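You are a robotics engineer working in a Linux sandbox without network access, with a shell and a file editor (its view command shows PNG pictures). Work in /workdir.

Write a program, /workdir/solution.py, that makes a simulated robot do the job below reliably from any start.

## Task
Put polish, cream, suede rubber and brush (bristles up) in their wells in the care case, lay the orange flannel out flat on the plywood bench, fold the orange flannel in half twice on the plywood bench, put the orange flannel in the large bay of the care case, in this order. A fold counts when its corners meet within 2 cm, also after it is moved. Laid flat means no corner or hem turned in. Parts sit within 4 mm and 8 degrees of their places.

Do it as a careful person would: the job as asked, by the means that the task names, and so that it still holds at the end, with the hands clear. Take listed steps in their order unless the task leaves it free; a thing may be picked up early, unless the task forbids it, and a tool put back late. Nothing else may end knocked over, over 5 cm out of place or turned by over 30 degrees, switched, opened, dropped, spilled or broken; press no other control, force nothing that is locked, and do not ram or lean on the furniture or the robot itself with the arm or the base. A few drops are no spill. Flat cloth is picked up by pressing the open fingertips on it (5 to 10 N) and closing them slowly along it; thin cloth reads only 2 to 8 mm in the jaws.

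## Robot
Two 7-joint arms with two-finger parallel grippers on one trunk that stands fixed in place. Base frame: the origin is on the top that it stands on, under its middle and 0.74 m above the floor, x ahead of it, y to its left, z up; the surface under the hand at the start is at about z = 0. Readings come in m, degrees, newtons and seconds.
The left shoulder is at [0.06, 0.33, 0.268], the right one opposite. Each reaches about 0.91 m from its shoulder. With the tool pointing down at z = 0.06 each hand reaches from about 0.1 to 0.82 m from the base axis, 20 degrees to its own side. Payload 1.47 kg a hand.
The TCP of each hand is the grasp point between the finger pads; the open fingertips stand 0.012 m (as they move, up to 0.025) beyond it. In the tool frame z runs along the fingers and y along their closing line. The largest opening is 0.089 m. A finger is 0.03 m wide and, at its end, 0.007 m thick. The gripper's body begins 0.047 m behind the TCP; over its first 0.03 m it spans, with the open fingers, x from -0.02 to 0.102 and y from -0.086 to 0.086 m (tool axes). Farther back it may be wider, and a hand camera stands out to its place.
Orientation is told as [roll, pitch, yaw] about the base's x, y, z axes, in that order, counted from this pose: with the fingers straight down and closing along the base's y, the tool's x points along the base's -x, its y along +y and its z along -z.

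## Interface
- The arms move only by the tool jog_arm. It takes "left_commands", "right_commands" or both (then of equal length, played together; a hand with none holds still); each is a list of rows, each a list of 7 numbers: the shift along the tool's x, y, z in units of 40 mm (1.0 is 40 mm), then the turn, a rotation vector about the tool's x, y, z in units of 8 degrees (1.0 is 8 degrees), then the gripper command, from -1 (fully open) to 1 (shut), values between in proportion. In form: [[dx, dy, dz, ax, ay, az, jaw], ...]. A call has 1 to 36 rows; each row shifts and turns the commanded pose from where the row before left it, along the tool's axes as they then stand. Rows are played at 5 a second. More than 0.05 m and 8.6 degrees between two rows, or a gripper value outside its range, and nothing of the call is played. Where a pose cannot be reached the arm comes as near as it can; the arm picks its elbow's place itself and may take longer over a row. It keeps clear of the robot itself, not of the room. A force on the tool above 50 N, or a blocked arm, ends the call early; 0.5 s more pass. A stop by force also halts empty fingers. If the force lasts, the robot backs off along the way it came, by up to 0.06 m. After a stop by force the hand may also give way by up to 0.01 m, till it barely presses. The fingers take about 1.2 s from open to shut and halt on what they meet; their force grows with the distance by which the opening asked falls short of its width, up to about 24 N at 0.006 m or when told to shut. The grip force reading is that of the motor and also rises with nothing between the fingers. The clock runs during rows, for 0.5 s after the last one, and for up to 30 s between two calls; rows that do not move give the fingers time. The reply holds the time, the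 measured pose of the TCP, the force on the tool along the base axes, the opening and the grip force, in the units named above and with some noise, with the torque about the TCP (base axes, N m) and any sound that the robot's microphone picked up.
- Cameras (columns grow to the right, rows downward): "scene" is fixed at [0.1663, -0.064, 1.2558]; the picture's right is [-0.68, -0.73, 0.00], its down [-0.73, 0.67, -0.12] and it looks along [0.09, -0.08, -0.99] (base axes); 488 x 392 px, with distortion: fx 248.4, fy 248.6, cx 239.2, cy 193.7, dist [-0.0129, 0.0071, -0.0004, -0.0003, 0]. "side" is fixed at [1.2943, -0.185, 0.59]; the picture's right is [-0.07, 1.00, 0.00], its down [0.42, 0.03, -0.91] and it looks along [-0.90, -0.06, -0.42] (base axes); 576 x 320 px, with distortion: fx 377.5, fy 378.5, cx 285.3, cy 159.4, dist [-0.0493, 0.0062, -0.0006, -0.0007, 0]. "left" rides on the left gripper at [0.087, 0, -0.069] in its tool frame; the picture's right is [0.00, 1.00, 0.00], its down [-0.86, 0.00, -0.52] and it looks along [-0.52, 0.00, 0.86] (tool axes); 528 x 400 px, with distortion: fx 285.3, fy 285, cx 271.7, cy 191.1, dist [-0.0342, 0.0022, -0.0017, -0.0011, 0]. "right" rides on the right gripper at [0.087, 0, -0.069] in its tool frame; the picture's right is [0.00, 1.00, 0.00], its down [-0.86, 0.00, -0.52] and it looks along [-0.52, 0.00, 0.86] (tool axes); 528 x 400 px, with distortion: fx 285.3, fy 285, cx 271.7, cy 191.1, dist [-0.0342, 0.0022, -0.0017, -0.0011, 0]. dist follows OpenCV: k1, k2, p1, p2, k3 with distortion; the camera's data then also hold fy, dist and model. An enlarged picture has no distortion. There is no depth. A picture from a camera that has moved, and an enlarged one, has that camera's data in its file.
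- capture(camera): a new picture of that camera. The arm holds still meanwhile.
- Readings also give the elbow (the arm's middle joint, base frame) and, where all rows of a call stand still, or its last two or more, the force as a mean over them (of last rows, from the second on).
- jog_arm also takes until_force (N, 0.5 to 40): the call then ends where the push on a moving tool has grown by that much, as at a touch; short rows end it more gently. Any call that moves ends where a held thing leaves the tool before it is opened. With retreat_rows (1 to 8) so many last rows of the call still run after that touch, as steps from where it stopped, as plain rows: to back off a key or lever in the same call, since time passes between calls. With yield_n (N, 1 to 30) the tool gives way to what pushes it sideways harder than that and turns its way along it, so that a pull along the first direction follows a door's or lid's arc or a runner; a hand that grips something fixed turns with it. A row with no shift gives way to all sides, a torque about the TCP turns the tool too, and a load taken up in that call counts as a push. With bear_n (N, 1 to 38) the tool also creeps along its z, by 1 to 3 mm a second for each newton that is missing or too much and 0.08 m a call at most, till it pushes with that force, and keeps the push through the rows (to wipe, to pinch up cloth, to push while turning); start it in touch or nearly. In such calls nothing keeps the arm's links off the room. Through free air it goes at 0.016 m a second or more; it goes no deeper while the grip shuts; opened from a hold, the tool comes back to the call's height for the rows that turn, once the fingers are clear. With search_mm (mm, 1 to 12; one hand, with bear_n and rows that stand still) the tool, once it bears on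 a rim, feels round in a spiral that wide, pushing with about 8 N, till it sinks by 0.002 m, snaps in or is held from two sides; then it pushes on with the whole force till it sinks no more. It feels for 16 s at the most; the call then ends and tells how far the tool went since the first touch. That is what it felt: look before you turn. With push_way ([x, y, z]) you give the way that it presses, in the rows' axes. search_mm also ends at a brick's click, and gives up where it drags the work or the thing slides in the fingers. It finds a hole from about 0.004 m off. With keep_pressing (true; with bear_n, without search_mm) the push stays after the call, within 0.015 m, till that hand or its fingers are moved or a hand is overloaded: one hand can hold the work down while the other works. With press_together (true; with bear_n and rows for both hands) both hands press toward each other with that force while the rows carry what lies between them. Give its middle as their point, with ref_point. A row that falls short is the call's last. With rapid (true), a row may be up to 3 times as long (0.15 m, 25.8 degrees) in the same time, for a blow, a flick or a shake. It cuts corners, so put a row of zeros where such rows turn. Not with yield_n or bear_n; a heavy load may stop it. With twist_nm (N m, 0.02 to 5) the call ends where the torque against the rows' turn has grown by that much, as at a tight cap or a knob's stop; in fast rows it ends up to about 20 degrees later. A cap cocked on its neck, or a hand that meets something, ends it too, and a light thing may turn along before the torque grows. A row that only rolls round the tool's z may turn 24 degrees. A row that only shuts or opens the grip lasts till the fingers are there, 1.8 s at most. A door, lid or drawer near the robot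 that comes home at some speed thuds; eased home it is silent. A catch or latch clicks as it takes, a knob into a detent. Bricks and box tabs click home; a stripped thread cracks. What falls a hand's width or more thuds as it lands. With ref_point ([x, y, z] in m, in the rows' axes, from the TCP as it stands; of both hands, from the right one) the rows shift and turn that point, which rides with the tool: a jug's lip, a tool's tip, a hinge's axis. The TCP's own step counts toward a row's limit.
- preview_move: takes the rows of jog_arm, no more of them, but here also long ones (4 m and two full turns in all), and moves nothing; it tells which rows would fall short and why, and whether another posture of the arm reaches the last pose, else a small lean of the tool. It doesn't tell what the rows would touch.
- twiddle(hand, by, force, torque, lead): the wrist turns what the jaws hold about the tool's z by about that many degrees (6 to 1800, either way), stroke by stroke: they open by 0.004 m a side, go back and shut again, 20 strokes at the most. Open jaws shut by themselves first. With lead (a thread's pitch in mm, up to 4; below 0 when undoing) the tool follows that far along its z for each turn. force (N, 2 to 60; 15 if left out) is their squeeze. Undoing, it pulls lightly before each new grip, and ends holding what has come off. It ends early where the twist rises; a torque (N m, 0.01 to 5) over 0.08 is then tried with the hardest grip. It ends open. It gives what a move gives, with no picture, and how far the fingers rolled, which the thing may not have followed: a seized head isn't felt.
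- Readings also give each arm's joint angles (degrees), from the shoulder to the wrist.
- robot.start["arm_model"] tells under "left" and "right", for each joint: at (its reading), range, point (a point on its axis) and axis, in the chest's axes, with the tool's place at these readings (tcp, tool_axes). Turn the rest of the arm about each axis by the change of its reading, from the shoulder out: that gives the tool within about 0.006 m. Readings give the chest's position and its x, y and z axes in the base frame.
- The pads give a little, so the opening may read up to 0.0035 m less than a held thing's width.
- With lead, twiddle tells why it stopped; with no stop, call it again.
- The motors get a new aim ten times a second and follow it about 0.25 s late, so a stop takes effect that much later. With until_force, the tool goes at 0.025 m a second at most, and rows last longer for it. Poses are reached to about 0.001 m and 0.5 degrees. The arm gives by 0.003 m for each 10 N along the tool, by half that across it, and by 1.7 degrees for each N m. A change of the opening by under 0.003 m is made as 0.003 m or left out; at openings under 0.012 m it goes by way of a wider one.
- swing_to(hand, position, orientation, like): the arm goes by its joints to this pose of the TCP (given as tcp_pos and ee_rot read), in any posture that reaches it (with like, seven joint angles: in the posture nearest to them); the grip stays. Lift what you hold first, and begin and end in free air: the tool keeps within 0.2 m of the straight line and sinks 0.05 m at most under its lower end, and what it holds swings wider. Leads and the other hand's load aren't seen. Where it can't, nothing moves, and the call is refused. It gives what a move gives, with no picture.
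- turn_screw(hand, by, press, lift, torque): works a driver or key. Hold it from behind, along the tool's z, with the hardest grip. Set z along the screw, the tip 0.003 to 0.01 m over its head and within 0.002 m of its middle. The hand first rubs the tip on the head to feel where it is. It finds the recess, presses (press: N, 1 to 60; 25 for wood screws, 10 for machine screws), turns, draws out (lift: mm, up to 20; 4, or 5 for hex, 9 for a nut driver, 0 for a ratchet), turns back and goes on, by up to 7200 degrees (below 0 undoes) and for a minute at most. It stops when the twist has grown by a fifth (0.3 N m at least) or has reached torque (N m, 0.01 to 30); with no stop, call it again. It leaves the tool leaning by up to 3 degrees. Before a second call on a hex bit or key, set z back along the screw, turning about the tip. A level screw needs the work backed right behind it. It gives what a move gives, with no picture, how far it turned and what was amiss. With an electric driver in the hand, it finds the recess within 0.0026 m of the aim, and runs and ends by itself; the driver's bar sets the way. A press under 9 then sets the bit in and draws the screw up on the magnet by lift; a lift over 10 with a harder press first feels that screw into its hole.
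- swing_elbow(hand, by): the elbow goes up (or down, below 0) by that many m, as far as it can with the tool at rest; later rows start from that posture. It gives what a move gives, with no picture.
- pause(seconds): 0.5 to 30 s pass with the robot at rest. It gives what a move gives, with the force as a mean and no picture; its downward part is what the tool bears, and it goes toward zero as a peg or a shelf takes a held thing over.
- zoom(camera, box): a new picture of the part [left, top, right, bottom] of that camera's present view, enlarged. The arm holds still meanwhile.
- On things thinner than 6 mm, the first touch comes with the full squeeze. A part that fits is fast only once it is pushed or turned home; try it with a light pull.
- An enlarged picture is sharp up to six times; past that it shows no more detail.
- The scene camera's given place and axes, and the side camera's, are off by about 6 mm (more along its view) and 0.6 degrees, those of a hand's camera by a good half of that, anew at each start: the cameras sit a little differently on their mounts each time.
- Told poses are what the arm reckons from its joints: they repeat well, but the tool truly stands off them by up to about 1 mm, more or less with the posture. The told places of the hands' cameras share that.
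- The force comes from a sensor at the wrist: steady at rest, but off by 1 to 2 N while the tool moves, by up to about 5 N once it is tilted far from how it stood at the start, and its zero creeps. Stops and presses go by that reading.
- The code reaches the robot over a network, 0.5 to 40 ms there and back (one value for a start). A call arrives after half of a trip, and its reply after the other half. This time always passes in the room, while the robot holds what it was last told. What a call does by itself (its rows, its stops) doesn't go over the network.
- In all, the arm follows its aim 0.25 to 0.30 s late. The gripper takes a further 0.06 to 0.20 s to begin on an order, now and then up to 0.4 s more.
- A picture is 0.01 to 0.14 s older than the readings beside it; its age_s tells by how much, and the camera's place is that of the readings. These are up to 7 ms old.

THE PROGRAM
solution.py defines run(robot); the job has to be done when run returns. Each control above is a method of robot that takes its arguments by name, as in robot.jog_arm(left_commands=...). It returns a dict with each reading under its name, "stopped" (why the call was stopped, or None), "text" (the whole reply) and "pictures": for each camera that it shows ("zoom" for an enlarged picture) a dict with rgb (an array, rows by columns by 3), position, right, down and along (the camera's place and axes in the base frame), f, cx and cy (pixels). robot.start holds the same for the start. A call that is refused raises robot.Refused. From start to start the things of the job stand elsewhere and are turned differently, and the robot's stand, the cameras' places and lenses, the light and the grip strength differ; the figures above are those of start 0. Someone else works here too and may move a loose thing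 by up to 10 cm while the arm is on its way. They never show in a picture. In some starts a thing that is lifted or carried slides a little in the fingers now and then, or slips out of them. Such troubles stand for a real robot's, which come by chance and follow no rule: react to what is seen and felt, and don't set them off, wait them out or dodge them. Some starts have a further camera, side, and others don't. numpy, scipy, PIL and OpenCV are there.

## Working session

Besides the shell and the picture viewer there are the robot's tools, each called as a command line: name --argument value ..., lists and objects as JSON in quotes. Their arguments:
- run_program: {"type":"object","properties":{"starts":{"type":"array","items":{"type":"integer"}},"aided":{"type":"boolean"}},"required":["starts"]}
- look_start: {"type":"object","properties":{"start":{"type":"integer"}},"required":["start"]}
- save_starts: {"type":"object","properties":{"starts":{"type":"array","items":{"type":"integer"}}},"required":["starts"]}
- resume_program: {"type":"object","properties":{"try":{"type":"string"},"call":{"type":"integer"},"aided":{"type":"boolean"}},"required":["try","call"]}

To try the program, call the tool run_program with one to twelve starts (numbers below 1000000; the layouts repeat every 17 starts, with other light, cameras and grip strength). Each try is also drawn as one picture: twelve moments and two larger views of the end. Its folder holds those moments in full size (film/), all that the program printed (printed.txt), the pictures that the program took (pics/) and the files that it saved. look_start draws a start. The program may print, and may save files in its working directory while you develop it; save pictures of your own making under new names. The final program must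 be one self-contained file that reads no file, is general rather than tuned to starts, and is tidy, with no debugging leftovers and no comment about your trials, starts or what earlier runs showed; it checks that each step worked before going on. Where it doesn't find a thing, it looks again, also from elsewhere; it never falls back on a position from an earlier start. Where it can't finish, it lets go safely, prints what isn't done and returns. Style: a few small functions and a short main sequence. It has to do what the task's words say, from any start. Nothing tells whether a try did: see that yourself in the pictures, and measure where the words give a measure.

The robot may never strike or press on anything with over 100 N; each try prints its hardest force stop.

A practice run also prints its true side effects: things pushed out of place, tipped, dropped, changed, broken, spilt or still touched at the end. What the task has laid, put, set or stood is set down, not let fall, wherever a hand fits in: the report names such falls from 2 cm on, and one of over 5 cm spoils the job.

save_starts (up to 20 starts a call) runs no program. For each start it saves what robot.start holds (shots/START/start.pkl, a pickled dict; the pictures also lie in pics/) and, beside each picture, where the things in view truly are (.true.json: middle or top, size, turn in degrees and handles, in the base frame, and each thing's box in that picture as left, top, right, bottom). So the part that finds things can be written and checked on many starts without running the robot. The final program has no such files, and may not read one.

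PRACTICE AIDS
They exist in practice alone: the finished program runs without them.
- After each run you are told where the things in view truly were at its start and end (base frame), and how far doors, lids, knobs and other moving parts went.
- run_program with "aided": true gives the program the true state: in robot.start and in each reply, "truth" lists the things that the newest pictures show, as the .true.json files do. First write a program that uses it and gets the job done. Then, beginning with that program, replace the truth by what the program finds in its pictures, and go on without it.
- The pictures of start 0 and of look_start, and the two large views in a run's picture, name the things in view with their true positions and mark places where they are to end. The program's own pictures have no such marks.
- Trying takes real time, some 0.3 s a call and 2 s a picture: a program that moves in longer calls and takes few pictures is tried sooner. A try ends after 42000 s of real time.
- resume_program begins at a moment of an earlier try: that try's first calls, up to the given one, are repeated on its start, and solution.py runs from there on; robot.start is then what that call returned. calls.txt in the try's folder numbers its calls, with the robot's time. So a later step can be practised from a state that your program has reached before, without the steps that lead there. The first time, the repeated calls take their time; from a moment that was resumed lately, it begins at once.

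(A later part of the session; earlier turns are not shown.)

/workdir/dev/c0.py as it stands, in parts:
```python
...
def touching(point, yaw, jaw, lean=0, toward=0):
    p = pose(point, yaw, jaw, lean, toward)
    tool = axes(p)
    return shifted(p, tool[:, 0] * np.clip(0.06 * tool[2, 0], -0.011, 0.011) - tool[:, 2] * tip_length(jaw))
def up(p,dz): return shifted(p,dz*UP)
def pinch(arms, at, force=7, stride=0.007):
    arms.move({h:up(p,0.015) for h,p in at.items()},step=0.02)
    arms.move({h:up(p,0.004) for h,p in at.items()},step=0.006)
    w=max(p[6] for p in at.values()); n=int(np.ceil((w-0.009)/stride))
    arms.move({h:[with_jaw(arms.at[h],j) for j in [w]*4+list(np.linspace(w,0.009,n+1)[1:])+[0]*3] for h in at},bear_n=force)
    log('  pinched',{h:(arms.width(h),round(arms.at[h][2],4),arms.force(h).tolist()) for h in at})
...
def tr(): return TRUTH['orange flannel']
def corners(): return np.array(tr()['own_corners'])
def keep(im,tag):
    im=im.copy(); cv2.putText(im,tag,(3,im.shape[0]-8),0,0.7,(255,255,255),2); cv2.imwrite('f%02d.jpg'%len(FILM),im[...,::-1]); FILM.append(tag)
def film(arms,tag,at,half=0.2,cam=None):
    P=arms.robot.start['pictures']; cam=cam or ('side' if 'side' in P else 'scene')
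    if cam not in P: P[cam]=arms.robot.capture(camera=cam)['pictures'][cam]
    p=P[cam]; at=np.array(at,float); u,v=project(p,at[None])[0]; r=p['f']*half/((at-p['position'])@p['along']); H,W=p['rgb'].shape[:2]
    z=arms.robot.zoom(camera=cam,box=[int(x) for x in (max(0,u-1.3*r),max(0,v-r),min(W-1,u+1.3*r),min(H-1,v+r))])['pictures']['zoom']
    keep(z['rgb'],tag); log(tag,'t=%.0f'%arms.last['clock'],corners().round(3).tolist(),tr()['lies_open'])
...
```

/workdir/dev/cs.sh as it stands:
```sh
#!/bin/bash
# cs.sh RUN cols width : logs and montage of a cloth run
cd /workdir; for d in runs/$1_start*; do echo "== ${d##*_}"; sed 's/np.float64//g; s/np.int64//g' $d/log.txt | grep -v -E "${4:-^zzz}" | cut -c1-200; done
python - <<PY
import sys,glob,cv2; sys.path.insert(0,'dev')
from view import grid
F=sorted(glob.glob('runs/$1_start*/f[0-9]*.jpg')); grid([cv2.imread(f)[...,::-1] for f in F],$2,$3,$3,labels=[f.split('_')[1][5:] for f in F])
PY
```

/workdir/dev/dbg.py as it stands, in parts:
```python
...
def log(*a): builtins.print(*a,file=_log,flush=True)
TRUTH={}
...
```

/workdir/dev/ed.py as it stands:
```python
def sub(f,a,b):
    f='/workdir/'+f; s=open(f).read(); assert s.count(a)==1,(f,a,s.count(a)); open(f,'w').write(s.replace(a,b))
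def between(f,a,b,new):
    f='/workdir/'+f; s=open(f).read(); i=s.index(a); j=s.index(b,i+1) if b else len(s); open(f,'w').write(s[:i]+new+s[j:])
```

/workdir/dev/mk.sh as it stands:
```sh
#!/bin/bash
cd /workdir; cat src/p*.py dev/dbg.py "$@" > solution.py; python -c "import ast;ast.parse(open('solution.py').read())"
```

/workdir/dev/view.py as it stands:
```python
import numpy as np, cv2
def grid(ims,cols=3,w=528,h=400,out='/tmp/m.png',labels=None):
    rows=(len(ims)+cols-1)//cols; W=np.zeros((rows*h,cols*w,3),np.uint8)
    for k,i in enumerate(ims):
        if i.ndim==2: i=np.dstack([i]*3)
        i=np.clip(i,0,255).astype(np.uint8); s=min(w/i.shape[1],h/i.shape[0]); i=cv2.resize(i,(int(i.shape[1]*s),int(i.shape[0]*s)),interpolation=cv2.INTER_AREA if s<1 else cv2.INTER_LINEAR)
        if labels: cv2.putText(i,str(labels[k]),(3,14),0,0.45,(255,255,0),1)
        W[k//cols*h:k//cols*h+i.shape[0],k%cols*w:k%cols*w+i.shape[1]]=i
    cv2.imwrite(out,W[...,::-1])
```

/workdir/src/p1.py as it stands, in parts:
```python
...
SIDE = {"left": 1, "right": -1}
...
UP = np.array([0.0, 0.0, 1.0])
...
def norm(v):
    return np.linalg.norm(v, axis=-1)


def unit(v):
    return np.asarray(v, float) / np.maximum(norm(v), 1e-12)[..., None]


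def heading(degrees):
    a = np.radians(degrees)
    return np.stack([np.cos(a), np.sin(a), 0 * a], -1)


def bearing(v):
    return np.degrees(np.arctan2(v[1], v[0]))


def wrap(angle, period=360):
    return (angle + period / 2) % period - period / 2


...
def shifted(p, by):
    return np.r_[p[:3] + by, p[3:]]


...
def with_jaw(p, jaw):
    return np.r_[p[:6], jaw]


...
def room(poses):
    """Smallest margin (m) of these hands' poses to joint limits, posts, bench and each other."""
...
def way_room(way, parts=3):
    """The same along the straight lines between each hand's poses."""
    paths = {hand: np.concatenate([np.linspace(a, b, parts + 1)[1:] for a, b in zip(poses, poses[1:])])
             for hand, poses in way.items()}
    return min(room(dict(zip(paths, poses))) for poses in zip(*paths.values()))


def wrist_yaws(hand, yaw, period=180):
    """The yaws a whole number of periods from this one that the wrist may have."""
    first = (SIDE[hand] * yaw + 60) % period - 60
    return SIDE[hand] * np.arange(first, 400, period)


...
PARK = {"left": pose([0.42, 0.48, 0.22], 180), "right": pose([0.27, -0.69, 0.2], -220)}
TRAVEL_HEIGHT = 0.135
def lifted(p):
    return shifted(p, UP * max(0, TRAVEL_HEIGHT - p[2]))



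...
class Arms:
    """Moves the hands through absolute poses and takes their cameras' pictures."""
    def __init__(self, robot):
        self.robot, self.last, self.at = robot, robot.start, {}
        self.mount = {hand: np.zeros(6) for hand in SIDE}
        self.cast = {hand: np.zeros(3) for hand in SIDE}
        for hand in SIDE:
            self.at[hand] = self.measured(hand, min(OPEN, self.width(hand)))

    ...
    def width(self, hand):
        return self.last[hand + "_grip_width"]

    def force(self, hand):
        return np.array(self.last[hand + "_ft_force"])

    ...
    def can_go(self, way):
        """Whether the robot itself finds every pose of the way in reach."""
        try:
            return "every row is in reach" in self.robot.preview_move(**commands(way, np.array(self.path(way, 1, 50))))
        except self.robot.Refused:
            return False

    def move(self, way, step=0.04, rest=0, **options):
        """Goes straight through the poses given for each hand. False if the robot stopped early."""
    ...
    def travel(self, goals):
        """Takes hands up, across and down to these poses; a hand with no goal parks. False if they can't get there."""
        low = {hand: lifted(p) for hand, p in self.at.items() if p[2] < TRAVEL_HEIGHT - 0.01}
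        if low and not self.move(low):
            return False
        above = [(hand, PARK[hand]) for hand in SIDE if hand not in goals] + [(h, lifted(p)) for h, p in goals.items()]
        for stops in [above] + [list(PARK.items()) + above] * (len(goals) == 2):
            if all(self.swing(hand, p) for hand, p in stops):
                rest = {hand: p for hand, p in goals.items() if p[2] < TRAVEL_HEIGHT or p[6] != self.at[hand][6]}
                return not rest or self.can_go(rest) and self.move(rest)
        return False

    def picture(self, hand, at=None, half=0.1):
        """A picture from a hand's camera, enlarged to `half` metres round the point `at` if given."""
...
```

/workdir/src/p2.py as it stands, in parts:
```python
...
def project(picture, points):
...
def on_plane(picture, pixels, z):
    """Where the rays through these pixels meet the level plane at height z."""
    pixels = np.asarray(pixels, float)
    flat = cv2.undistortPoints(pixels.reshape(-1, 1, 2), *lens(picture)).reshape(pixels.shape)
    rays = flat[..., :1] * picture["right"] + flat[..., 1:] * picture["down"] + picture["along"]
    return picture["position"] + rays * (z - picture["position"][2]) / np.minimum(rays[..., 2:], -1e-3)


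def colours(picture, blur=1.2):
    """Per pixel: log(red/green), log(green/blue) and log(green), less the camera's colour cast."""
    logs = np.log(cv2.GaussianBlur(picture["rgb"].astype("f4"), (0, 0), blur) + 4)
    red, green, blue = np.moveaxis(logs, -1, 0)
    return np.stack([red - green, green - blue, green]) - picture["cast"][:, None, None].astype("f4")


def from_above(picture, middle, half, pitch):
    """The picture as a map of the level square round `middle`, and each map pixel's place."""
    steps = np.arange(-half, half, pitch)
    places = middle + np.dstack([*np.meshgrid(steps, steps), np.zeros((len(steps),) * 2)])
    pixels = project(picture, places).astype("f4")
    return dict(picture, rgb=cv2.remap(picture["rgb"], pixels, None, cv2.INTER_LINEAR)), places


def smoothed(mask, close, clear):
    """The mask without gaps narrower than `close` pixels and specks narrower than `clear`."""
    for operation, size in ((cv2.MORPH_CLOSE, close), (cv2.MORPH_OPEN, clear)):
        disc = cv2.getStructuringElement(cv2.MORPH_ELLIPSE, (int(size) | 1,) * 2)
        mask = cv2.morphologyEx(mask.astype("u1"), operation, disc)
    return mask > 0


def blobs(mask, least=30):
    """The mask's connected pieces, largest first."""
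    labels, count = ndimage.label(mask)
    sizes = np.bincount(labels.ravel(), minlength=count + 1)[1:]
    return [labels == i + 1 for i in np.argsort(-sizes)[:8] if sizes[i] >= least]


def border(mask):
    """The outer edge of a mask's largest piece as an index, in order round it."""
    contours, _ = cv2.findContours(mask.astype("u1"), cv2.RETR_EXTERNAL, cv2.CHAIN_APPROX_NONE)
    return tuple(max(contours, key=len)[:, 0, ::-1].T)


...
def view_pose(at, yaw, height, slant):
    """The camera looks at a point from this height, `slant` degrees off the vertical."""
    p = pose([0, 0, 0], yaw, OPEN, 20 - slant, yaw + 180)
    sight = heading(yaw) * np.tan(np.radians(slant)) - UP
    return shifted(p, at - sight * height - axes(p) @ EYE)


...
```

View /tmp/m.png

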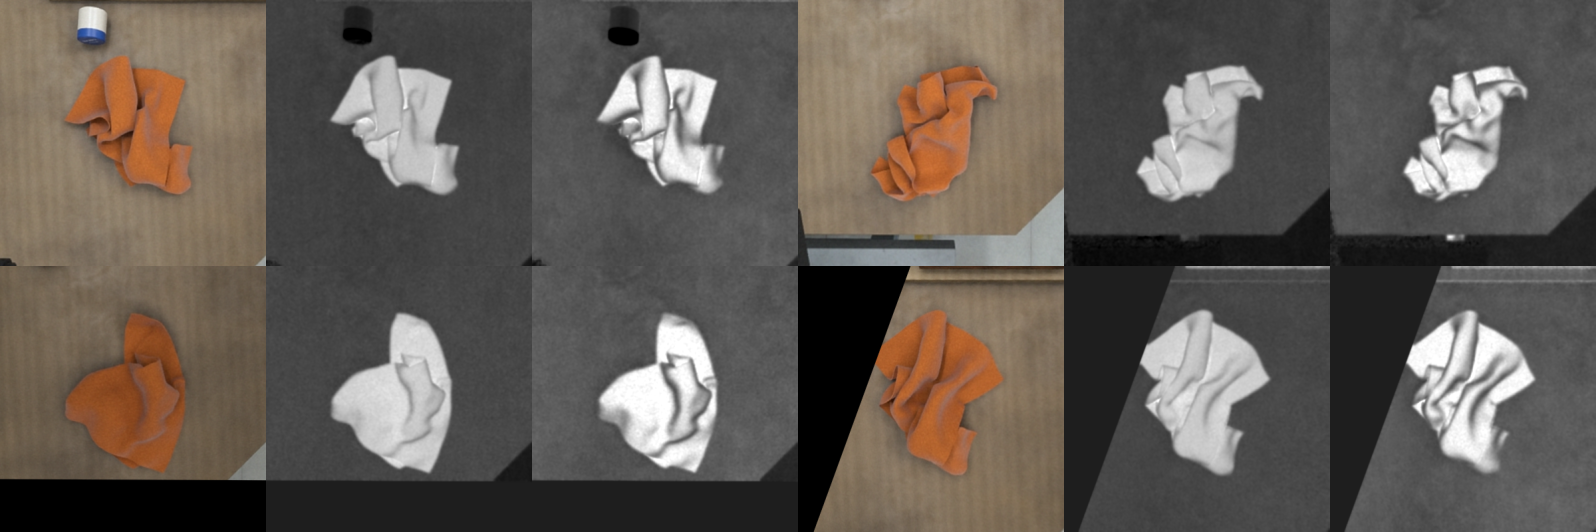

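```bash
cd /workdir; python - <<'EOF'
exec(open('dev/ed.py').read())
sub('src/p1.py','''        self.robot, self.last, self.at = robot, robot.start, {}
''','''        self.robot, self.last, self.at, self.holding = robot, robot.start, {}, set()
''')
sub('src/p1.py','''        """Takes hands up, across and down to these poses; a hand with no goal parks. False if they can't get there."""
        low = {hand: lifted(p) for hand, p in self.at.items() if p[2] < TRAVEL_HEIGHT - 0.01}
        if low and not self.move(low):
            return False
        above = [(hand, PARK[hand]) for hand in SIDE if hand not in goals] + [(h, lifted(p)) for h, p in goals.items()]
''','''        """Takes hands up, across and down to these poses; an idle hand parks. False if they can't get there."""
        free = [hand for hand in SIDE if hand not in self.holding]
        low = {hand: lifted(self.at[hand]) for hand in free if self.at[hand][2] < TRAVEL_HEIGHT - 0.01}
        if low and not self.move(low):
            return False
        above = [(hand, PARK[hand]) for hand in free if hand not in goals] + [(h, lifted(p)) for h, p in goals.items()]
''')
EOF
cat > dev/c2.py <<'EOF'
PITCH=0.0008
def cloth_map(picture,middle,half=0.25):
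    plan,places=from_above(picture,np.r_[middle[:2],0.002],half,PITCH)
    rg,gb,light=colours(plan,1.0)
    mask=blobs(smoothed(rg>0.31,3,5),1500)
    mask=ndimage.binary_fill_holes(max(mask,key=lambda b:(b&(gb>0.5)).sum()))
    return mask,places,plan,np.clip(np.percentile(gb[mask],85)-gb,0,1)
def outline_of(mask,places):
    pts=places[border(mask)]; pts=ndimage.gaussian_filter1d(pts,1.0,axis=0,mode='wrap')
    if np.cross(pts,np.roll(pts,-1,0))[:,2].sum()<0: pts=pts[::-1]
    pts=np.r_[pts,pts[:1]]; s=np.r_[0,np.cumsum(norm(np.diff(pts,axis=0)))]; t=np.arange(0,s[-1],0.001)
    return np.stack([np.interp(t,s,c) for c in pts.T],1)
def line_fit(p):
    m=p.mean(0); d=np.linalg.svd(p-m,full_matrices=False)[2][0]; d=d*np.sign(d@(p[-1]-p[0]))
    return m,d,np.abs(np.cross(p-m,d)[:,2]).max()
def tips_of(mask,places,slope):
    o=outline_of(mask,places); inner=ndimage.binary_erosion(mask,iterations=3); P,S=places[inner],slope[inner]
    n=len(o); a,b=unit(o-np.roll(o,14,0)),unit(np.roll(o,-14,0)-o)
    bend=np.degrees(np.arctan2(np.cross(a,b)[:,2],(a*b).sum(1))); out=[]
    for i in np.flatnonzero((bend==ndimage.maximum_filter1d(bend,29,mode='wrap'))&(bend>45)):
        sides=[o[(i+s*np.arange(330))%n] for s in (1,-1)]
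        fits=[line_fit(p[4:30]) for p in sides]; (m1,d1,e1),(m2,d2,e2)=fits
        t=np.linalg.lstsq(np.c_[d1,-d2],m2-m1,rcond=None)[0]; x=m1+t[0]*d1; r=norm(P-o[i])
        out.append(dict(at=o[i],x=x,into=bearing(d1+d2),angle=np.degrees(np.arccos(d1@d2)),blunt=norm(o-x).min(),bent=max(e1,e2),slope=[S[r<d].mean() if (r<d).any() else 1 for d in (0.02,0.05)]))
    return out
def top(arms,tag,at,half=0.25,show=True,hand='left'):
    at=np.r_[at[:2],0]; other={h:(arms.at[h] if h in arms.holding else PARK[h]) for h in SIDE}
    opts=[view_pose(at-0.03*heading(y),y,0.44,s) for y in SIDE[hand]*np.array([90,180,270]) for s in (0,15,-15,25,-25)]
    opts.sort(key=lambda p:-min(0.02,room({**other,hand:p}))+0.0003*norm(p[4:6]+20*heading(p[3]-90)[:2])+0.00001*abs(p[3]-arms.at[hand][3]))
    assert any(arms.travel({hand:p}) for p in opts[:6])
    pic=arms.picture(hand,at,half)
    mask,pl,plan,slope=cloth_map(pic,at,half); im=plan['rgb'].copy(); C=corners(); T=tips_of(mask,pl,slope)
    px=lambda q:tuple(((q-pl[0,0])[:2]/PITCH).round().astype(int).tolist())
    Cs=on_plane(pic,project(pic,C),0.002)
    for i,k in enumerate(Cs): cv2.circle(im,px(k),4,(0,255,255),1); cv2.putText(im,str(i),px(k+0.005),0,0.6,(0,255,255),2)
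    for t in T:
        t['true']=int(np.argmin(norm(Cs-t['at']))) if norm(Cs-t['at']).min()<0.009 else None
        t['cost']=((t['angle']-90)/15)**2+(t['slope'][0]/0.1)**2+(t['slope'][1]/0.1)**2+(t['bent']/0.0015)**2
        cv2.line(im,px(t['at']),px(t['at']-0.012*heading(t['into'])),(255,255,255),1); cv2.putText(im,'%.0f'%t['cost'],px(t['at']-0.02*heading(t['into'])),0,0.6,(255,255,255),1)
    if show: keep(im,tag+' %.2f'%tr()['lies_open'])
    pickle.dump((pic,tr(),at),open('top_%s.pkl'%tag,'wb')); T.sort(key=lambda t:t['cost'])
    log(tag,'t=%.0f'%arms.last['clock'],'z',C[:,2].round(3).tolist(),tr()['lies_open'],'area %.2f'%(mask.sum()*PITCH**2/0.28**2),'sides',norm(C-np.roll(C,1,0)).round(3),[(t['true'],round(t['cost'])) for t in T[:5]])
    return C,T
def held_at(hand,point,yaw):
    out=(point-np.array([0.06,0.33*SIDE[hand],0]))*[1,1,0]; high=min(1,point[2]/0.25); r=norm(out)
    return touching(point,yaw,0,np.clip(190*(r-np.clip(r,0.25+0.14*high,0.66-0.16*high)),-40,40),bearing(out))
def pinches(hand,point,line,w=0.04):
    for y in wrist_yaws(hand,line+90):
        for lean in (0,12,-12,24,-24):
            p=touching(point*[1,1,0],y,w,lean,y)
            if room({hand:p})>0: yield abs(lean)*0.0006,p
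def release(arms,outs,w=0.035,force=4):
    arms.move({h:[with_jaw(shifted(arms.at[h],o*j/2),j) for j in [0,0,0,0.009,0.016,0.023,0.03,w,w]] for h,o in outs.items()},bear_n=force)
    arms.move({h:up(arms.at[h],0.05) for h in outs},step=0.015); arms.holding-=set(outs)
KPROF=[(-0.30,0.39),(-0.36,0.375),(-0.30,0.335),(-0.2,0.24),(-0.09,0.09),(-0.04,0.03),(0,0.012)]
def kite_way(hand,end,way,yaw): return [held_at(hand,end+s*heading(way)+z*UP,yaw) for s,z in KPROF]
PROF=[(-0.10,0.30),(-0.165,0.275),(-0.12,0.245),(-0.03,0.17),(0.05,0.07),(0.09,0.025),(0.115,0.003)]
def lay_way(hand,place,ahead,span,yaw): return [held_at(hand,place+[ahead*x,SIDE[hand]*span/2,z],yaw) for x,z in PROF]
D=0.027
def first_corner(arms,t,end,tag,flip=0):
    plans=[]
    for cost,p in pinches('left',t['at']+D*heading(t['into']),t['into']):
        for ye in wrist_yaws('left',p[3]+270+flip-t['into'],360):
            wy=[up(p,0.1),p,up(p,0.05),*kite_way('left',end,90,ye)]
            plans.append((min(0.02,way_room({'left':wy},2))-cost-0.00002*abs(ye-180),wy))
    for m,wy in sorted(plans,key=lambda p:-p[0])[:6]:
        if arms.travel({'left':wy[0]}) and arms.can_go({'left':wy[1:]}): break
    else: log('no plan'); return None
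    pinch(arms,{'left':wy[1]}); arms.holding.add('left')
    return t['into']-wy[1][3],wy[-1][3]
def kite(arms,end,yaw):
    wy=kite_way('left',end,90,yaw)
    return arms.move({'left':[up(arms.at['left'],0.05),wy[0]]},step=0.025,rest=3) and arms.move({'left':wy[1:]},step=0.02)
def second_corner(arms,t,offset,place,body,tag,films):
    L=arms.at['left']; R=t['at']+D*heading(t['into']); spin=wrap(90-bearing(L[:3]-R))
    ahead=1 if abs(wrap(t['into']+spin))>90 else -1; plans=[]; span=min(0.2,norm((L[:3]-R)[:2]))
    yl=bearing([-ahead,-1])-offset; yl=L[3]+wrap(yl-L[3])
    for cost,p in pinches('right',R,t['into']):
        yr=p[3]+wrap(bearing([-ahead,1])-t['into'])
        wy={'left':[L,L,up(L,0.05),*lay_way('left',place,ahead,0.22,yl)],'right':[up(p,0.1),p,up(p,0.05),*lay_way('right',place,ahead,0.22,yr)]}
        plans.append((min(0.02,way_room(wy,2))-cost,wy,yr))
    for m,wy,yr in sorted(plans,key=lambda p:-p[0])[:4]:
        if m>-0.012 and arms.travel({'right':wy['right'][0]}) and arms.can_go({h:w[1:] for h,w in wy.items()}): break
    else: log('no plan',[round(p[0],3) for p in plans]); return False
    log(' plan',round(m,3),ahead,wy['right'][1].round(3),yl,yr)
    pinch(arms,{'right':wy['right'][1]})
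    if arms.width('right')<0.0013:
        release(arms,{'right':0*UP}); return False
    arms.holding.add('right'); yaw={'left':yl,'right':yr}; way=lambda d:{h:lay_way(h,place,ahead,d,yaw[h]) for h in SIDE}
    arms.move({h:[up(arms.at[h],0.05),way(span-0.015)[h][0]] for h in SIDE},step=0.025,rest=3)
    d=stretch(arms,span-0.015,0.28)-0.004
    if films: film(arms,tag+' taut',[place[0]-ahead*0.1,place[1],0.16])
    arms.move({h:p[1:] for h,p in way(d).items()},step=0.02)
    if films: film(arms,tag+' down',[*place[:2],0.03],0.17)
    release(arms,{h:unit([ahead,SIDE[h],0]) for h in SIDE})
    return True
def stretch(arms,d,most=0.3):
    f=lambda: (arms.force('right')[1]-arms.force('left')[1])/2
    f0=f(); s=''
    while d<most:
        arms.move({h:shifted(arms.at[h],[0,SIDE[h]*0.003,0]) for h in SIDE},rest=2); d+=0.006; s+='%.3f/%.1f '%(d,f()-f0)
        if f()-f0>1.5: break
    log('  ',s[-50:],[arms.width(h) for h in SIDE]); return d
EOF
cat > dev/c1.py <<'EOF'
def run(robot):
    arms=Arms(robot); case=np.array(TRUTH['wooden care case']['centre']); place=np.array([case[0]-0.02,case[1]+0.355,0]); view=np.array([0.37,case[1]+0.385,0]); end=np.array([0.38,case[1]+0.545,0])
    for k in range(3):
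        C,T=top(arms,'s%d'%k,view,show=k>0)
        good=[t for t in T if t['true'] is not None] or T
        pairs=[sorted(p,key=lambda t:-t['at'][1]) for p in itertools.combinations(good,2) if 0.24<norm(p[0]['at']-p[1]['at'])<0.29 and abs(p[0]['at'][1]-p[1]['at'][1])>0.15 and max(p[0]['cost'],p[1]['cost'])<10]
        pairs.sort(key=lambda p:p[0]['cost']+p[1]['cost'])
        a=pairs[0][0] if pairs else good[0]
        r=first_corner(arms,a,end,str(k))
        if not r: break
        offset,yaw=r
        if pairs and second_corner(arms,pairs[0][1],offset,place,0,str(k),True): continue
        for n in range(3):
            if not kite(arms,end,yaw+[0,180*np.sign(180-yaw+0.1),60*np.sign(180-yaw+0.1)][n]): break
            C,T=top(arms,'k%d%d'%(k,n),view,hand='right')
            B=[t for t in T if t['true'] is not None and (t['true']-(a['true'] or 0))%2 and t['cost']<12 and norm((t['at']-arms.at['left'][:3])[:2])>0.17]
            if any(second_corner(arms,t,offset,place,0,str(k),True) for t in B): break
        if arms.holding: release(arms,{'left':0*UP})
    top(arms,'end',view)
EOF
dev/mk.sh dev/c0.py dev/c2.py dev/c1.py
```

```text
(no output)
```

run_program --starts '[0,9]' --aided true

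```text
start 0: the program ran to its end; ended at 208 s after 114 calls; force stops 1, the hardest at 67 N; side effects: none; picture: runs/025_start0/film.png
truly, at the start (base frame, m): red polish tin middle [0.272, -0.315, 0.025], turned 90.0 degrees; blue cream jar middle [0.285, 0.074, 0.02], turned -176.0 degrees; shoe brush middle [0.247, -0.17, 0.028], turned 169.0 degrees; grey suede rubber middle [0.292, -0.058, 0.024], turned -130.0 degrees; orange flannel middle [0.347, 0.228, 0.019], its own corners [[0.432, 0.246, 0.001], [0.34, 0.307, 0.001], [0.243, 0.209, 0.011], [0.421, 0.149, 0.005]], 28% lying open; plywood bench top [0.202, -0.21, 0.0], turned 90.0 degrees; large bay of the care case top [0.442, -0.233, 0.017], turned 90.0 degrees; wooden care case middle [0.442, -0.16, 0.027], turned 90.0 degrees; care kit board middle [0.387, -0.16, 0.006], turned 90.0 degrees
truly, at the end (base frame, m): red polish tin middle [0.273, -0.328, 0.025], turned 92.0 degrees; blue cream jar middle [0.232, 0.068, 0.02], turned 6.0 degrees; shoe brush middle [0.243, -0.184, 0.028], turned 171.0 degrees; grey suede rubber middle [0.284, -0.07, 0.024], turned -128.0 degrees; orange flannel middle [0.433, 0.21, 0.011], its own corners [[0.358, 0.163, 0.001], [0.423, 0.098, 0.005], [0.468, 0.21, 0.001], [0.448, 0.24, 0.03]], 30% lying open; plywood bench top [0.202, -0.21, 0.0], turned 90.0 degrees; large bay of the care case top [0.44, -0.239, 0.017], turned 92.0 degrees
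truly, parts that move: far heel margin turns from 0 (shut) to 80 (open) degrees: 74.5 at the start, 74.5 to 74.5 on the way, 74.5 at the end; near waist margin turns from 0 (shut) to 80 (open) degrees: 75.9 at the start, 75.9 to 75.9 on the way, 75.9 at the end; far waist margin turns from 0 (shut) to 80 (open) degrees: 74.1 at the start, 74.1 to 74.1 on the way, 74.1 at the end; near ball margin turns from 0 (shut) to 80 (open) degrees: 77.9 at the start, 77.9 to 77.9 on the way, 77.9 at the end; far ball margin turns from 0 (shut) to 80 (open) degrees: 76.6 at the start, 76.6 to 76.6 on the way, 76.6 at the end

start 9: the program ran to its end; ended at 193 s after 92 calls; force stops 0; side effects: none; picture: runs/025_start9/film.png
truly, at the start (base frame, m): red polish tin middle [0.222, -0.315, 0.025], turned 90.0 degrees; blue cream jar middle [0.204, 0.063, 0.021], turned -48.0 degrees; shoe brush middle [0.222, -0.195, 0.028], turned 90.0 degrees; grey suede rubber middle [0.292, 0.062, 0.012], turned -39.0 degrees; orange flannel middle [0.336, 0.217, 0.018], its own corners [[0.413, 0.255, 0.001], [0.307, 0.289, 0.002], [0.235, 0.183, 0.003], [0.436, 0.149, 0.004]], 30% lying open; plywood bench top [0.152, -0.21, 0.0], turned 90.0 degrees; large bay of the care case top [0.392, -0.232, 0.017], turned 90.0 degrees; wooden care case middle [0.392, -0.16, 0.027], turned 90.0 degrees; care kit board middle [0.337, -0.16, 0.006], turned 90.0 degrees
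truly, at the end (base frame, m): red polish tin middle [0.222, -0.315, 0.025], turned 90.0 degrees; blue cream jar middle [0.204, 0.063, 0.021], turned -48.0 degrees; shoe brush middle [0.222, -0.195, 0.028], turned 90.0 degrees; grey suede rubber middle [0.292, 0.062, 0.012], turned -39.0 degrees; orange flannel middle [0.441, 0.215, 0.011], its own corners [[0.455, 0.077, 0.001], [0.463, 0.244, 0.001], [0.516, 0.311, 0.001], [0.363, 0.17, 0.001]], 37% lying open; plywood bench top [0.152, -0.21, 0.0], turned 90.0 degrees; large bay of the care case top [0.392, -0.232, 0.017], turned 90.0 degrees
```

```bash
cd /workdir; dev/cs.sh 025 6 266 "^ kite"
```

```text
== start0
s0 t=9 z [0.001, 0.001, 0.011, 0.005] 0.28 area 0.30 sides [0.098 0.11  0.138 0.188] [(3, 1), (1, 11), (2, 12), (None, 12), (None, 15)]
  pinched {'left': (0.0027, (0.0262), [1.2, 0.4, 5.8])}
k00 t=40 z [0.008, 0.002, 0.001, 0.001] 0.57 area 0.61 sides [0.26  0.172 0.154 0.263] [(1, 1), (0, 1), (2, 1), (None, 12), (None, 12)]
 plan 0.006 -1 [  0.249   0.197   0.024 -75.19   -0.     -0.      0.04 ] 225.0 -45.0
  pinched {'right': (0.0015, (0.0267), [0.9, 1.1, 6.5])}
   0.215/0.0 0.221/0.2 0.227/0.3 0.233/0.8 0.239/2.1  [0.0027, 0.0015]
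0 taut t=69 [[0.522, 0.068, 0.289], [0.533, 0.123, 0.016], [0.619, 0.363, 0.084], [0.511, 0.318, 0.284]] 0.15
0 down t=74 [[0.303, 0.07, 0.002], [0.569, 0.104, 0.002], [0.542, 0.38, 0.022], [0.29, 0.324, 0.001]] 0.88
s1 t=86 z [0.013, 0.003, 0.021, 0.003] 0.92 area 1.05 sides [0.285 0.283 0.279 0.282] [(3, 1), (1, 1), (0, 1), (2, 17)]
  pinched {'left': (0.0024, (0.0284), [-0.8, -1.2, 7.1])}
 plan 0.006 -1 [  0.285   0.077   0.024 -32.408  -0.     -0.      0.04 ] 225.0 -45.0
  pinched {'right': (0.008, (0.0266), [1.8, 4.5, 6.9])}
  STOP t 113.2 stopped in row 4 (right hand): the held thing left the tool; the commanded pose is now the measured  jog_arm {} [[-5.0, -29.0, 1.2, 166.0, 11.9, 50.5, 42.0], [55.7, 11.6, 3.2, 127.2, -1
   0.257/0.3 0.263/0.3 0.269/0.2 0.275/0.1 0.281/0.2  [0.0024, 0.0]
1 taut t=132 [[0.224, 0.142, 0.013], [0.505, 0.101, 0.002], [0.55, 0.391, 0.001], [0.3, 0.377, 0.065]] 0.91
1 down t=141 [[0.458, 0.312, 0.001], [0.63, 0.27, -0.014], [0.559, 0.35, 0.002], [0.311, 0.35, 0.001]] 0.56
s2 t=154 z [0.001, -0.012, 0.002, 0.016] 0.58 area 0.63 sides [0.17  0.178 0.108 0.263] [(None, 2), (3, 13), (None, 13), (1, 16)]
  pinched {'left': (0.0027, (0.0284), [0.5, 0.9, 7.0])}
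k20 t=186 z [0.003, 0.005, 0.001, 0.032] 0.36 area 0.39 sides [0.223 0.077 0.123 0.172] [(None, 5), (None, 5), (None, 11), (None, 22), (1, 25)]
  SHORT t 190.9 left [  0.38     0.085    0.4148 360.      -0.      -0.       0.    ] [  -0.0002    0.2504   -0.2734 -150.3       0.        0.        0.    ] [59.1, -41.4, -58.4, 151.5, -40.4, 60.3, 6
  STOP t 195.3 stopped in row 11 (left hand): the force on the tool passed its limit at 67 N (the readings are from jog_arm {} [[112.7, -72.1, -94.0, 135.0, -77.0, 75.7, 102.0], [68.3, 23.8, 2.2, 69.9
end t=208 z [0.001, 0.005, 0.001, 0.03] 0.3 area 0.34 sides [0.122 0.092 0.121 0.046] [(None, 5), (None, 6), (None, 6), (None, 7), (None, 8)]
== start9
s0 t=10 z [0.001, 0.002, 0.003, 0.004] 0.3 area 0.33 sides [0.109 0.111 0.128 0.204] [(3, 1), (2, 5), (None, 8), (0, 11), (1, 16)]
  pinched {'left': (0.0024, (0.0258), [0.2, -0.1, 6.2])}
k00 t=40 z [0.001, 0.002, 0.002, 0.001] 0.48 area 0.54 sides [0.177 0.154 0.062 0.238] [(1, 1), (None, 11), (None, 16), (None, 19), (None, 29)]
  SHORT t 45.4 left [  0.38     0.085    0.4148 360.      -0.      -0.       0.    ] [   0.        0.246    -0.2668 -147.3       0.0842    0.054     0.    ] [65.8, -49.0, -61.8, 150.0, -46.3, 67.1, 70
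  SHORT t 51.5 left [  0.38     0.385    0.0368 360.       0.      -0.       0.    ] [   0.0896   -0.1848   -0.0087 -139.623    -0.5116    2.4531    0.    ] [119.4, -84.8, -90.9, 128.3, -83.9, 86.5, 1
k01 t=55 z [0.001, 0.002, 0.003, 0.003] 0.41 area 0.38 sides [0.106 0.166 0.069 0.087] [(1, 1), (None, 5), (None, 6), (None, 11), (None, 14)]
  SHORT t 59.0 left [  0.38     0.085    0.4148 240.      -0.      -0.       0.    ] [ 0.041   0.0607 -0.1941 -9.6074 -0.9911  1.4689  0.    ] [124.9, -72.5, -65.7, 123.9, -60.0, 98.5, 125.5] [-2.6, 8
  SHORT t 62.5 left [  0.38     0.385    0.0368 240.       0.      -0.       0.    ] [ 0.0483 -0.2022  0.1715 -9.2147 -0.3263  1.8147  0.    ] [119.5, -74.9, -66.0, 126.1, -61.6, 99.7, 122.2] [-0.1, 0
k02 t=64 z [0.003, 0.002, 0.003, 0.172] 0.28 area 0.41 sides [0.183 0.176 0.066 0.187] [(1, 1), (None, 4), (None, 31), (None, 48), (None, 60)]
s1 t=76 z [0.003, 0.002, 0.003, 0.005] 0.34 area 0.38 sides [0.141 0.21  0.07  0.051] [(1, 1), (0, 1), (None, 4), (None, 6)]
  pinched {'left': (0.0024, (0.0256), [-0.9, -0.2, 7.2])}
k10 t=108 z [0.001, 0.003, 0.001, 0.001] 0.43 area 0.46 sides [0.112 0.245 0.152 0.187] [(2, 6), (None, 8), (0, 12), (None, 14), (None, 22)]
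  SHORT t 113.5 left [  0.38     0.085    0.4148 360.      -0.      -0.       0.    ] [   0.0003    0.2456   -0.2672 -147.2       0.0542   -0.0841    0.    ] [66.2, -49.5, -62.0, 150.1, -46.8, 67.4, 7
  STOP t 116.2 stopped in row 1 (left hand): the arm was blocked (forearm on something outside); the commanded pose jog_arm {} [[90.8, -88.5, -63.7, 145.1, -67.5, 104.1, 99.7], [69.5, 24.0, 0.7, 69.8,
  STOP t 120.0 stopped in row 9 (left hand): the arm was blocked (forearm on something outside); the commanded pose jog_arm {'bear_n': 4} [[90.0, -88.1, -65.5, 146.4, -69.4, 102.3, 99.5], [69.5, 24.0,
s2 t=129 z [0.001, 0.001, 0.001, 0.001] 0.41 area 0.46 sides [0.114 0.23  0.134 0.187] [(2, 2), (None, 5), (0, 12), (1, 18), (None, 18)]
  pinched {'left': (0.002, (0.0291), [1.3, -0.6, 6.6])}
k20 t=156 z [0.001, 0.001, 0.001, 0.001] 0.38 area 0.42 sides [0.112 0.185 0.029 0.184] [(0, 3), (None, 6), (None, 8), (None, 11), (None, 20)]
  SHORT t 161.3 left [  0.38     0.085    0.4148 360.      -0.      -0.       0.    ] [   0.0011    0.2472   -0.2683 -147.7003    0.0758   -0.307     0.    ] [63.5, -46.2, -60.6, 150.6, -44.3, 64.4, 6
  SHORT t 167.5 left [  0.38     0.385    0.0368 360.       0.      -0.       0.    ] [   0.09     -0.1848   -0.0102 -139.6115    0.2011    1.6154    0.    ] [119.6, -80.5, -92.7, 128.9, -82.8, 82.8, 
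k21 t=171 z [0.001, 0.002, 0.019, 0.001] 0.31 area 0.24 sides [0.133 0.206 0.062 0.185] [(0, 2), (None, 6), (None, 7), (None, 8), (None, 12)]
  SHORT t 175.4 left [  0.38     0.085    0.4148 240.      -0.      -0.       0.    ] [  0.0391   0.0612  -0.1874 -10.1079  -0.5434   1.3728   0.    ] [123.3, -68.4, -65.8, 123.8, -57.2, 96.3, 123.6] 
  SHORT t 178.8 left [  0.38     0.385    0.0368 240.       0.      -0.       0.    ] [ 0.0477 -0.2027  0.1805 -9.5192 -0.8432  2.121   0.    ] [118.0, -71.4, -65.9, 125.5, -58.5, 97.4, 120.2] [0.0, 0
k22 t=181 z [0.001, 0.048, 0.16, 0.001] 0.23 area 0.37 sides [0.129 0.172 0.119 0.215] [(0, 1), (None, 4), (None, 6), (None, 15), (None, 38)]
end t=193 z [0.001, 0.001, 0.001, 0.001] 0.37 area 0.41 sides [0.131 0.167 0.085 0.208] [(0, 3), (None, 5), (None, 6), (None, 6), (None, 6)]
```

View /tmp/m.png

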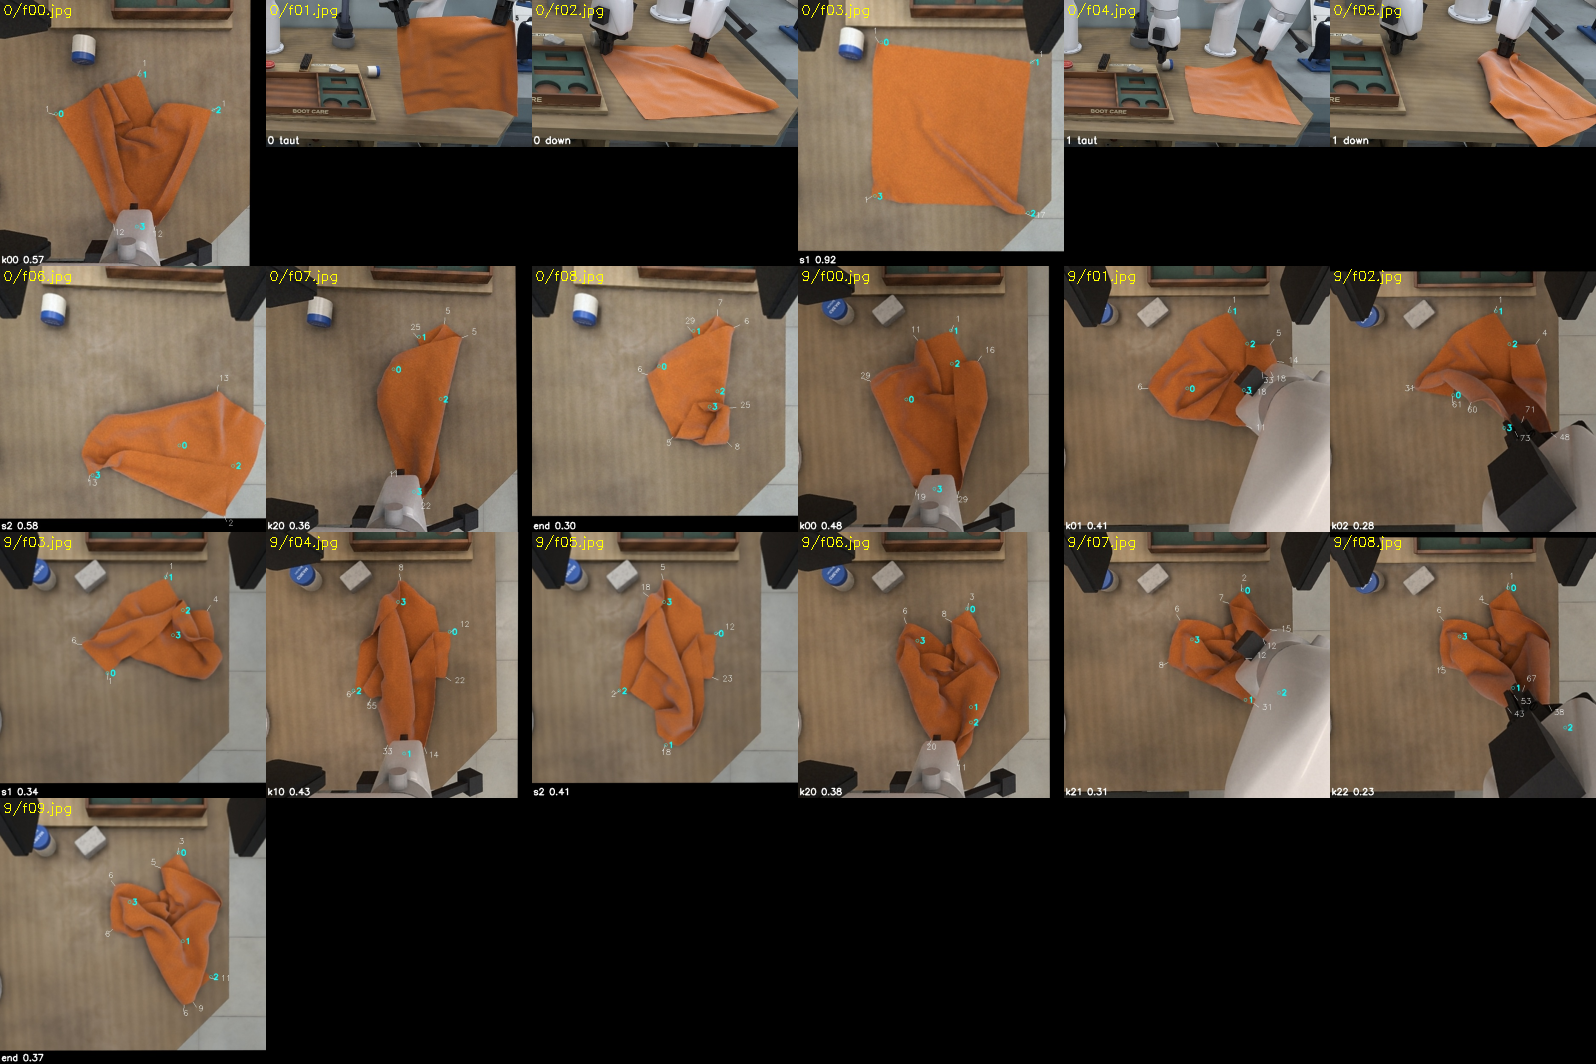

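```bash
cd /workdir; python - <<'EOF'
exec(open('dev/ed.py').read())
between('dev/c2.py','def first_corner','def stretch','''G=dict(w=0.04,a=0.017,b=0.027,stride=0.007,force=7)
def gripped(arms,hands):
    return all(0.0013<arms.width(h)<0.0065 for h in hands)
def let_go(arms):
    if arms.holding:
        arms.move({h:np.r_[arms.at[h][:2],0.035,arms.at[h][3:]] for h in arms.holding},until_force=5)
        release(arms,{h:0*UP for h in arms.holding})
def take(arms,at,anyway=False):
    pinch(arms,at,G['force'],G['stride']); arms.holding|=set(at)
    if anyway or gripped(arms,at):
        if arms.move({h:up(arms.at[h],0.035) for h in at},step=0.01,rest=2) and all(arms.width(h)>0.0013 for h in at): return True
        log('  lost',[arms.width(h) for h in at])
    return False
def kite(arms,t,end):
    plans=[]
    for cost,p in pinches('left',t['at']+D*heading(t['into']),t['into']):
        for ye in wrist_yaws('left',p[3]+270-t['into'],360):
            wy=[up(p,0.1),p,up(p,0.05),*kite_way('left',end,90,ye)]
            plans.append((min(0.02,way_room({'left':wy},2))-cost-0.00002*abs(ye-180),wy))
    for m,wy in sorted(plans,key=lambda p:-p[0])[:6]:
        if m>-0.012 and arms.travel({'left':wy[0]}) and arms.can_go({'left':wy[1:]}): break
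    else: log('no kite plan'); return False
    return take(arms,{'left':wy[1]},t['cost']>4) and arms.move({'left':wy[3]},step=0.025,rest=3) and arms.move({'left':wy[4:]},step=0.02)
PROF=[(-0.10,0.325),(-0.15,0.285),(-0.155,0.25),(-0.10,0.215),(-0.03,0.16),(0.05,0.07),(0.085,0.025),(0.105,0.003)]
def spread(arms,T,place,tag,films=True):
    L,R=T['left']['at'],T['right']['at']; spin=wrap(90-bearing(L-R))
    ahead=1 if abs(wrap(T['right']['into']+spin))>90 else -1; opts={}; plans=[]
    for h,t in T.items():
        side=t['into']-45*ahead*SIDE[h]; hem=t['into']+45*ahead*SIDE[h]; d=wrap(90+90*ahead-side)
        P=[(0,arms.at[h])] if h in arms.holding else pinches(h,t['at']+G['a']*heading(hem)+G['b']*heading(side),side,G['w'])
        opts[h]=[(c,[p if h in arms.holding else up(p,0.1),p,up(p,0.05),*lay_way(h,place,ahead,0.23,p[3]+d)]) for c,p in P]
    for (cl,l),(cr,r) in itertools.product(*opts.values()):
        wy=dict(zip(opts,(l,r))); plans.append((min(0.02,way_room(wy,2))-cl-cr,wy))
    free=[h for h in SIDE if h not in arms.holding]
    for m,wy in sorted(plans,key=lambda p:-p[0])[:4]:
        if m>-0.012 and arms.travel({h:wy[h][0] for h in free}) and arms.can_go({h:w[1:] for h,w in wy.items()}): break
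    else: log('no plan',[round(p[0],3) for p in plans][:4]); return False
    yaw={h:wy[h][-1][3] for h in SIDE}; way=lambda d:{h:lay_way(h,place,ahead,d,yaw[h]) for h in SIDE}
    log(' plan',round(m,3),ahead,yaw,G)
    if not take(arms,{h:wy[h][1] for h in free}): let_go(arms); return True
    span=min(0.215,norm((arms.at['left']-arms.at['right'])[:2]))
    if not arms.move({h:[up(arms.at[h],0.03),way(span)[h][0]] for h in SIDE},step=0.025,rest=3): let_go(arms); return True
    d=stretch(arms,span,0.28)-0.004
    if films: film(arms,tag+' taut',[place[0]-ahead*0.1,place[1],0.16])
    arms.move({h:p[1:] for h,p in way(d).items()},step=0.02)
    if films: film(arms,tag+' down',[*place[:2],0.03],0.17)
    release(arms,{h:np.array([ahead,0,0]) for h in SIDE},G['w'])
    return True
def is_pair(a,b):
    d=a['at']-b['at']; off=[wrap(a['into']-bearing(-d)),wrap(b['into']-bearing(d))]
    return 0.22<norm(d)<0.295 and off[0]*off[1]<0 and all(abs(abs(o)-45)<30 for o in off)
def flatten_once(arms,case,tag,T,films=False,prefer=0):
    place=np.array([case[0]-0.025,case[1]+0.35,0]); view=np.array([0.37,case[1]+0.385,0]); end=np.array([0.38,case[1]+0.545,0])
    pairs=[sorted(p,key=lambda t:-t['at'][1]) for p in itertools.combinations([t for t in T if t['cost']<6],2) if is_pair(*p) and abs(p[0]['at'][1]-p[1]['at'][1])>0.12]
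    pairs.sort(key=lambda p:p[0]['cost']+p[1]['cost']+prefer*20*p[0]['at'][0])
    if any(spread(arms,dict(zip(SIDE,p)),place,tag,films) for p in pairs): return
    if kite(arms,T[0],end):
        C,T=top(arms,'k'+tag,view,hand='right'); A=dict(at=end+[0,D,0],into=270)
        any(spread(arms,{'left':A,'right':t},place,tag,films) for t in T if t['cost']<7 and 0.2<norm(t['at']-A['at'])<0.295 and abs(abs(wrap(t['into']-bearing(A['at']-t['at'])))-45)<30)
    let_go(arms)
''')
EOF
cat > dev/c1.py <<'EOF'
def run(robot):
    arms=Arms(robot); case=np.array([0.442,-0.16]); view=np.array([0.37,case[1]+0.385,0])
    V=[(0.04,0.027),(0.04,0.027),(0.04,0.012),(0.04,0.012),(0.03,0.012),(0.03,0.012),(0.03,0.021),(0.03,0.021)]
    for k,(w,b) in enumerate(V):
        C,T=top(arms,'s%d'%k,view); G.update(w=w,b=b)
        flatten_once(arms,case,str(k),T,films=k<4,prefer=(-1)**(k+1))
    top(arms,'end',view)
EOF
dev/mk.sh dev/c0.py dev/c2.py dev/c1.py; awk '$2>76 && $2<90' runs/025_start0/calls.txt | tr '\n' ';'
```

```text
37 76.9 s jog_arm;38 78.2 s jog_arm;39 79.2 s jog_arm;40 82.2 s swing_to;41 84.5 s swing_to;42 84.5 s preview_move;43 85.8 s jog_arm;44 85.8 s zoom;45 88.3 s swing_to;46 88.3 s preview_move;47 89.5 s jog_arm;48 89.5 s preview_move;
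```

resume_program --try "025_start0" --call 44 --aided true

```text
start 0: the program ran to its end; ended at 449 s after 190 calls; force stops 0; side effects: none; picture: runs/026_start0/film.png
truly, at the start (base frame, m): red polish tin middle [0.272, -0.315, 0.025], turned 90.0 degrees; blue cream jar middle [0.285, 0.074, 0.02], turned -176.0 degrees; shoe brush middle [0.247, -0.17, 0.028], turned 169.0 degrees; grey suede rubber middle [0.292, -0.058, 0.024], turned -130.0 degrees; orange flannel middle [0.347, 0.228, 0.019], its own corners [[0.432, 0.246, 0.001], [0.34, 0.307, 0.001], [0.243, 0.209, 0.011], [0.421, 0.149, 0.005]], 28% lying open; plywood bench top [0.202, -0.21, 0.0], turned 90.0 degrees; large bay of the care case top [0.442, -0.233, 0.017], turned 90.0 degrees; wooden care case middle [0.442, -0.16, 0.027], turned 90.0 degrees; care kit board middle [0.387, -0.16, 0.006], turned 90.0 degrees
truly, at the end (base frame, m): red polish tin middle [0.272, -0.315, 0.025], turned 90.0 degrees; blue cream jar middle [0.223, 0.068, 0.02], turned 1.0 degrees; shoe brush middle [0.247, -0.17, 0.028], turned 169.0 degrees; grey suede rubber middle [0.292, -0.058, 0.024], turned -130.0 degrees; orange flannel middle [0.38, 0.197, 0.01], its own corners [[0.345, 0.388, 0.001], [0.311, 0.143, 0.001], [0.428, 0.033, 0.003], [0.335, 0.161, 0.001]], 38% lying open; plywood bench top [0.202, -0.21, 0.0], turned 90.0 degrees; large bay of the care case top [0.442, -0.233, 0.017], turned 90.0 degrees
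truly, parts that move: far heel margin turns from 0 (shut) to 80 (open) degrees: 74.5 at the start, 74.5 to 74.5 on the way, 74.5 at the end; near waist margin turns from 0 (shut) to 80 (open) degrees: 75.9 at the start, 75.9 to 75.9 on the way, 75.9 at the end; far waist margin turns from 0 (shut) to 80 (open) degrees: 74.1 at the start, 74.1 to 74.1 on the way, 74.1 at the end; near ball margin turns from 0 (shut) to 80 (open) degrees: 77.9 at the start, 77.9 to 77.9 on the way, 77.9 at the end
```

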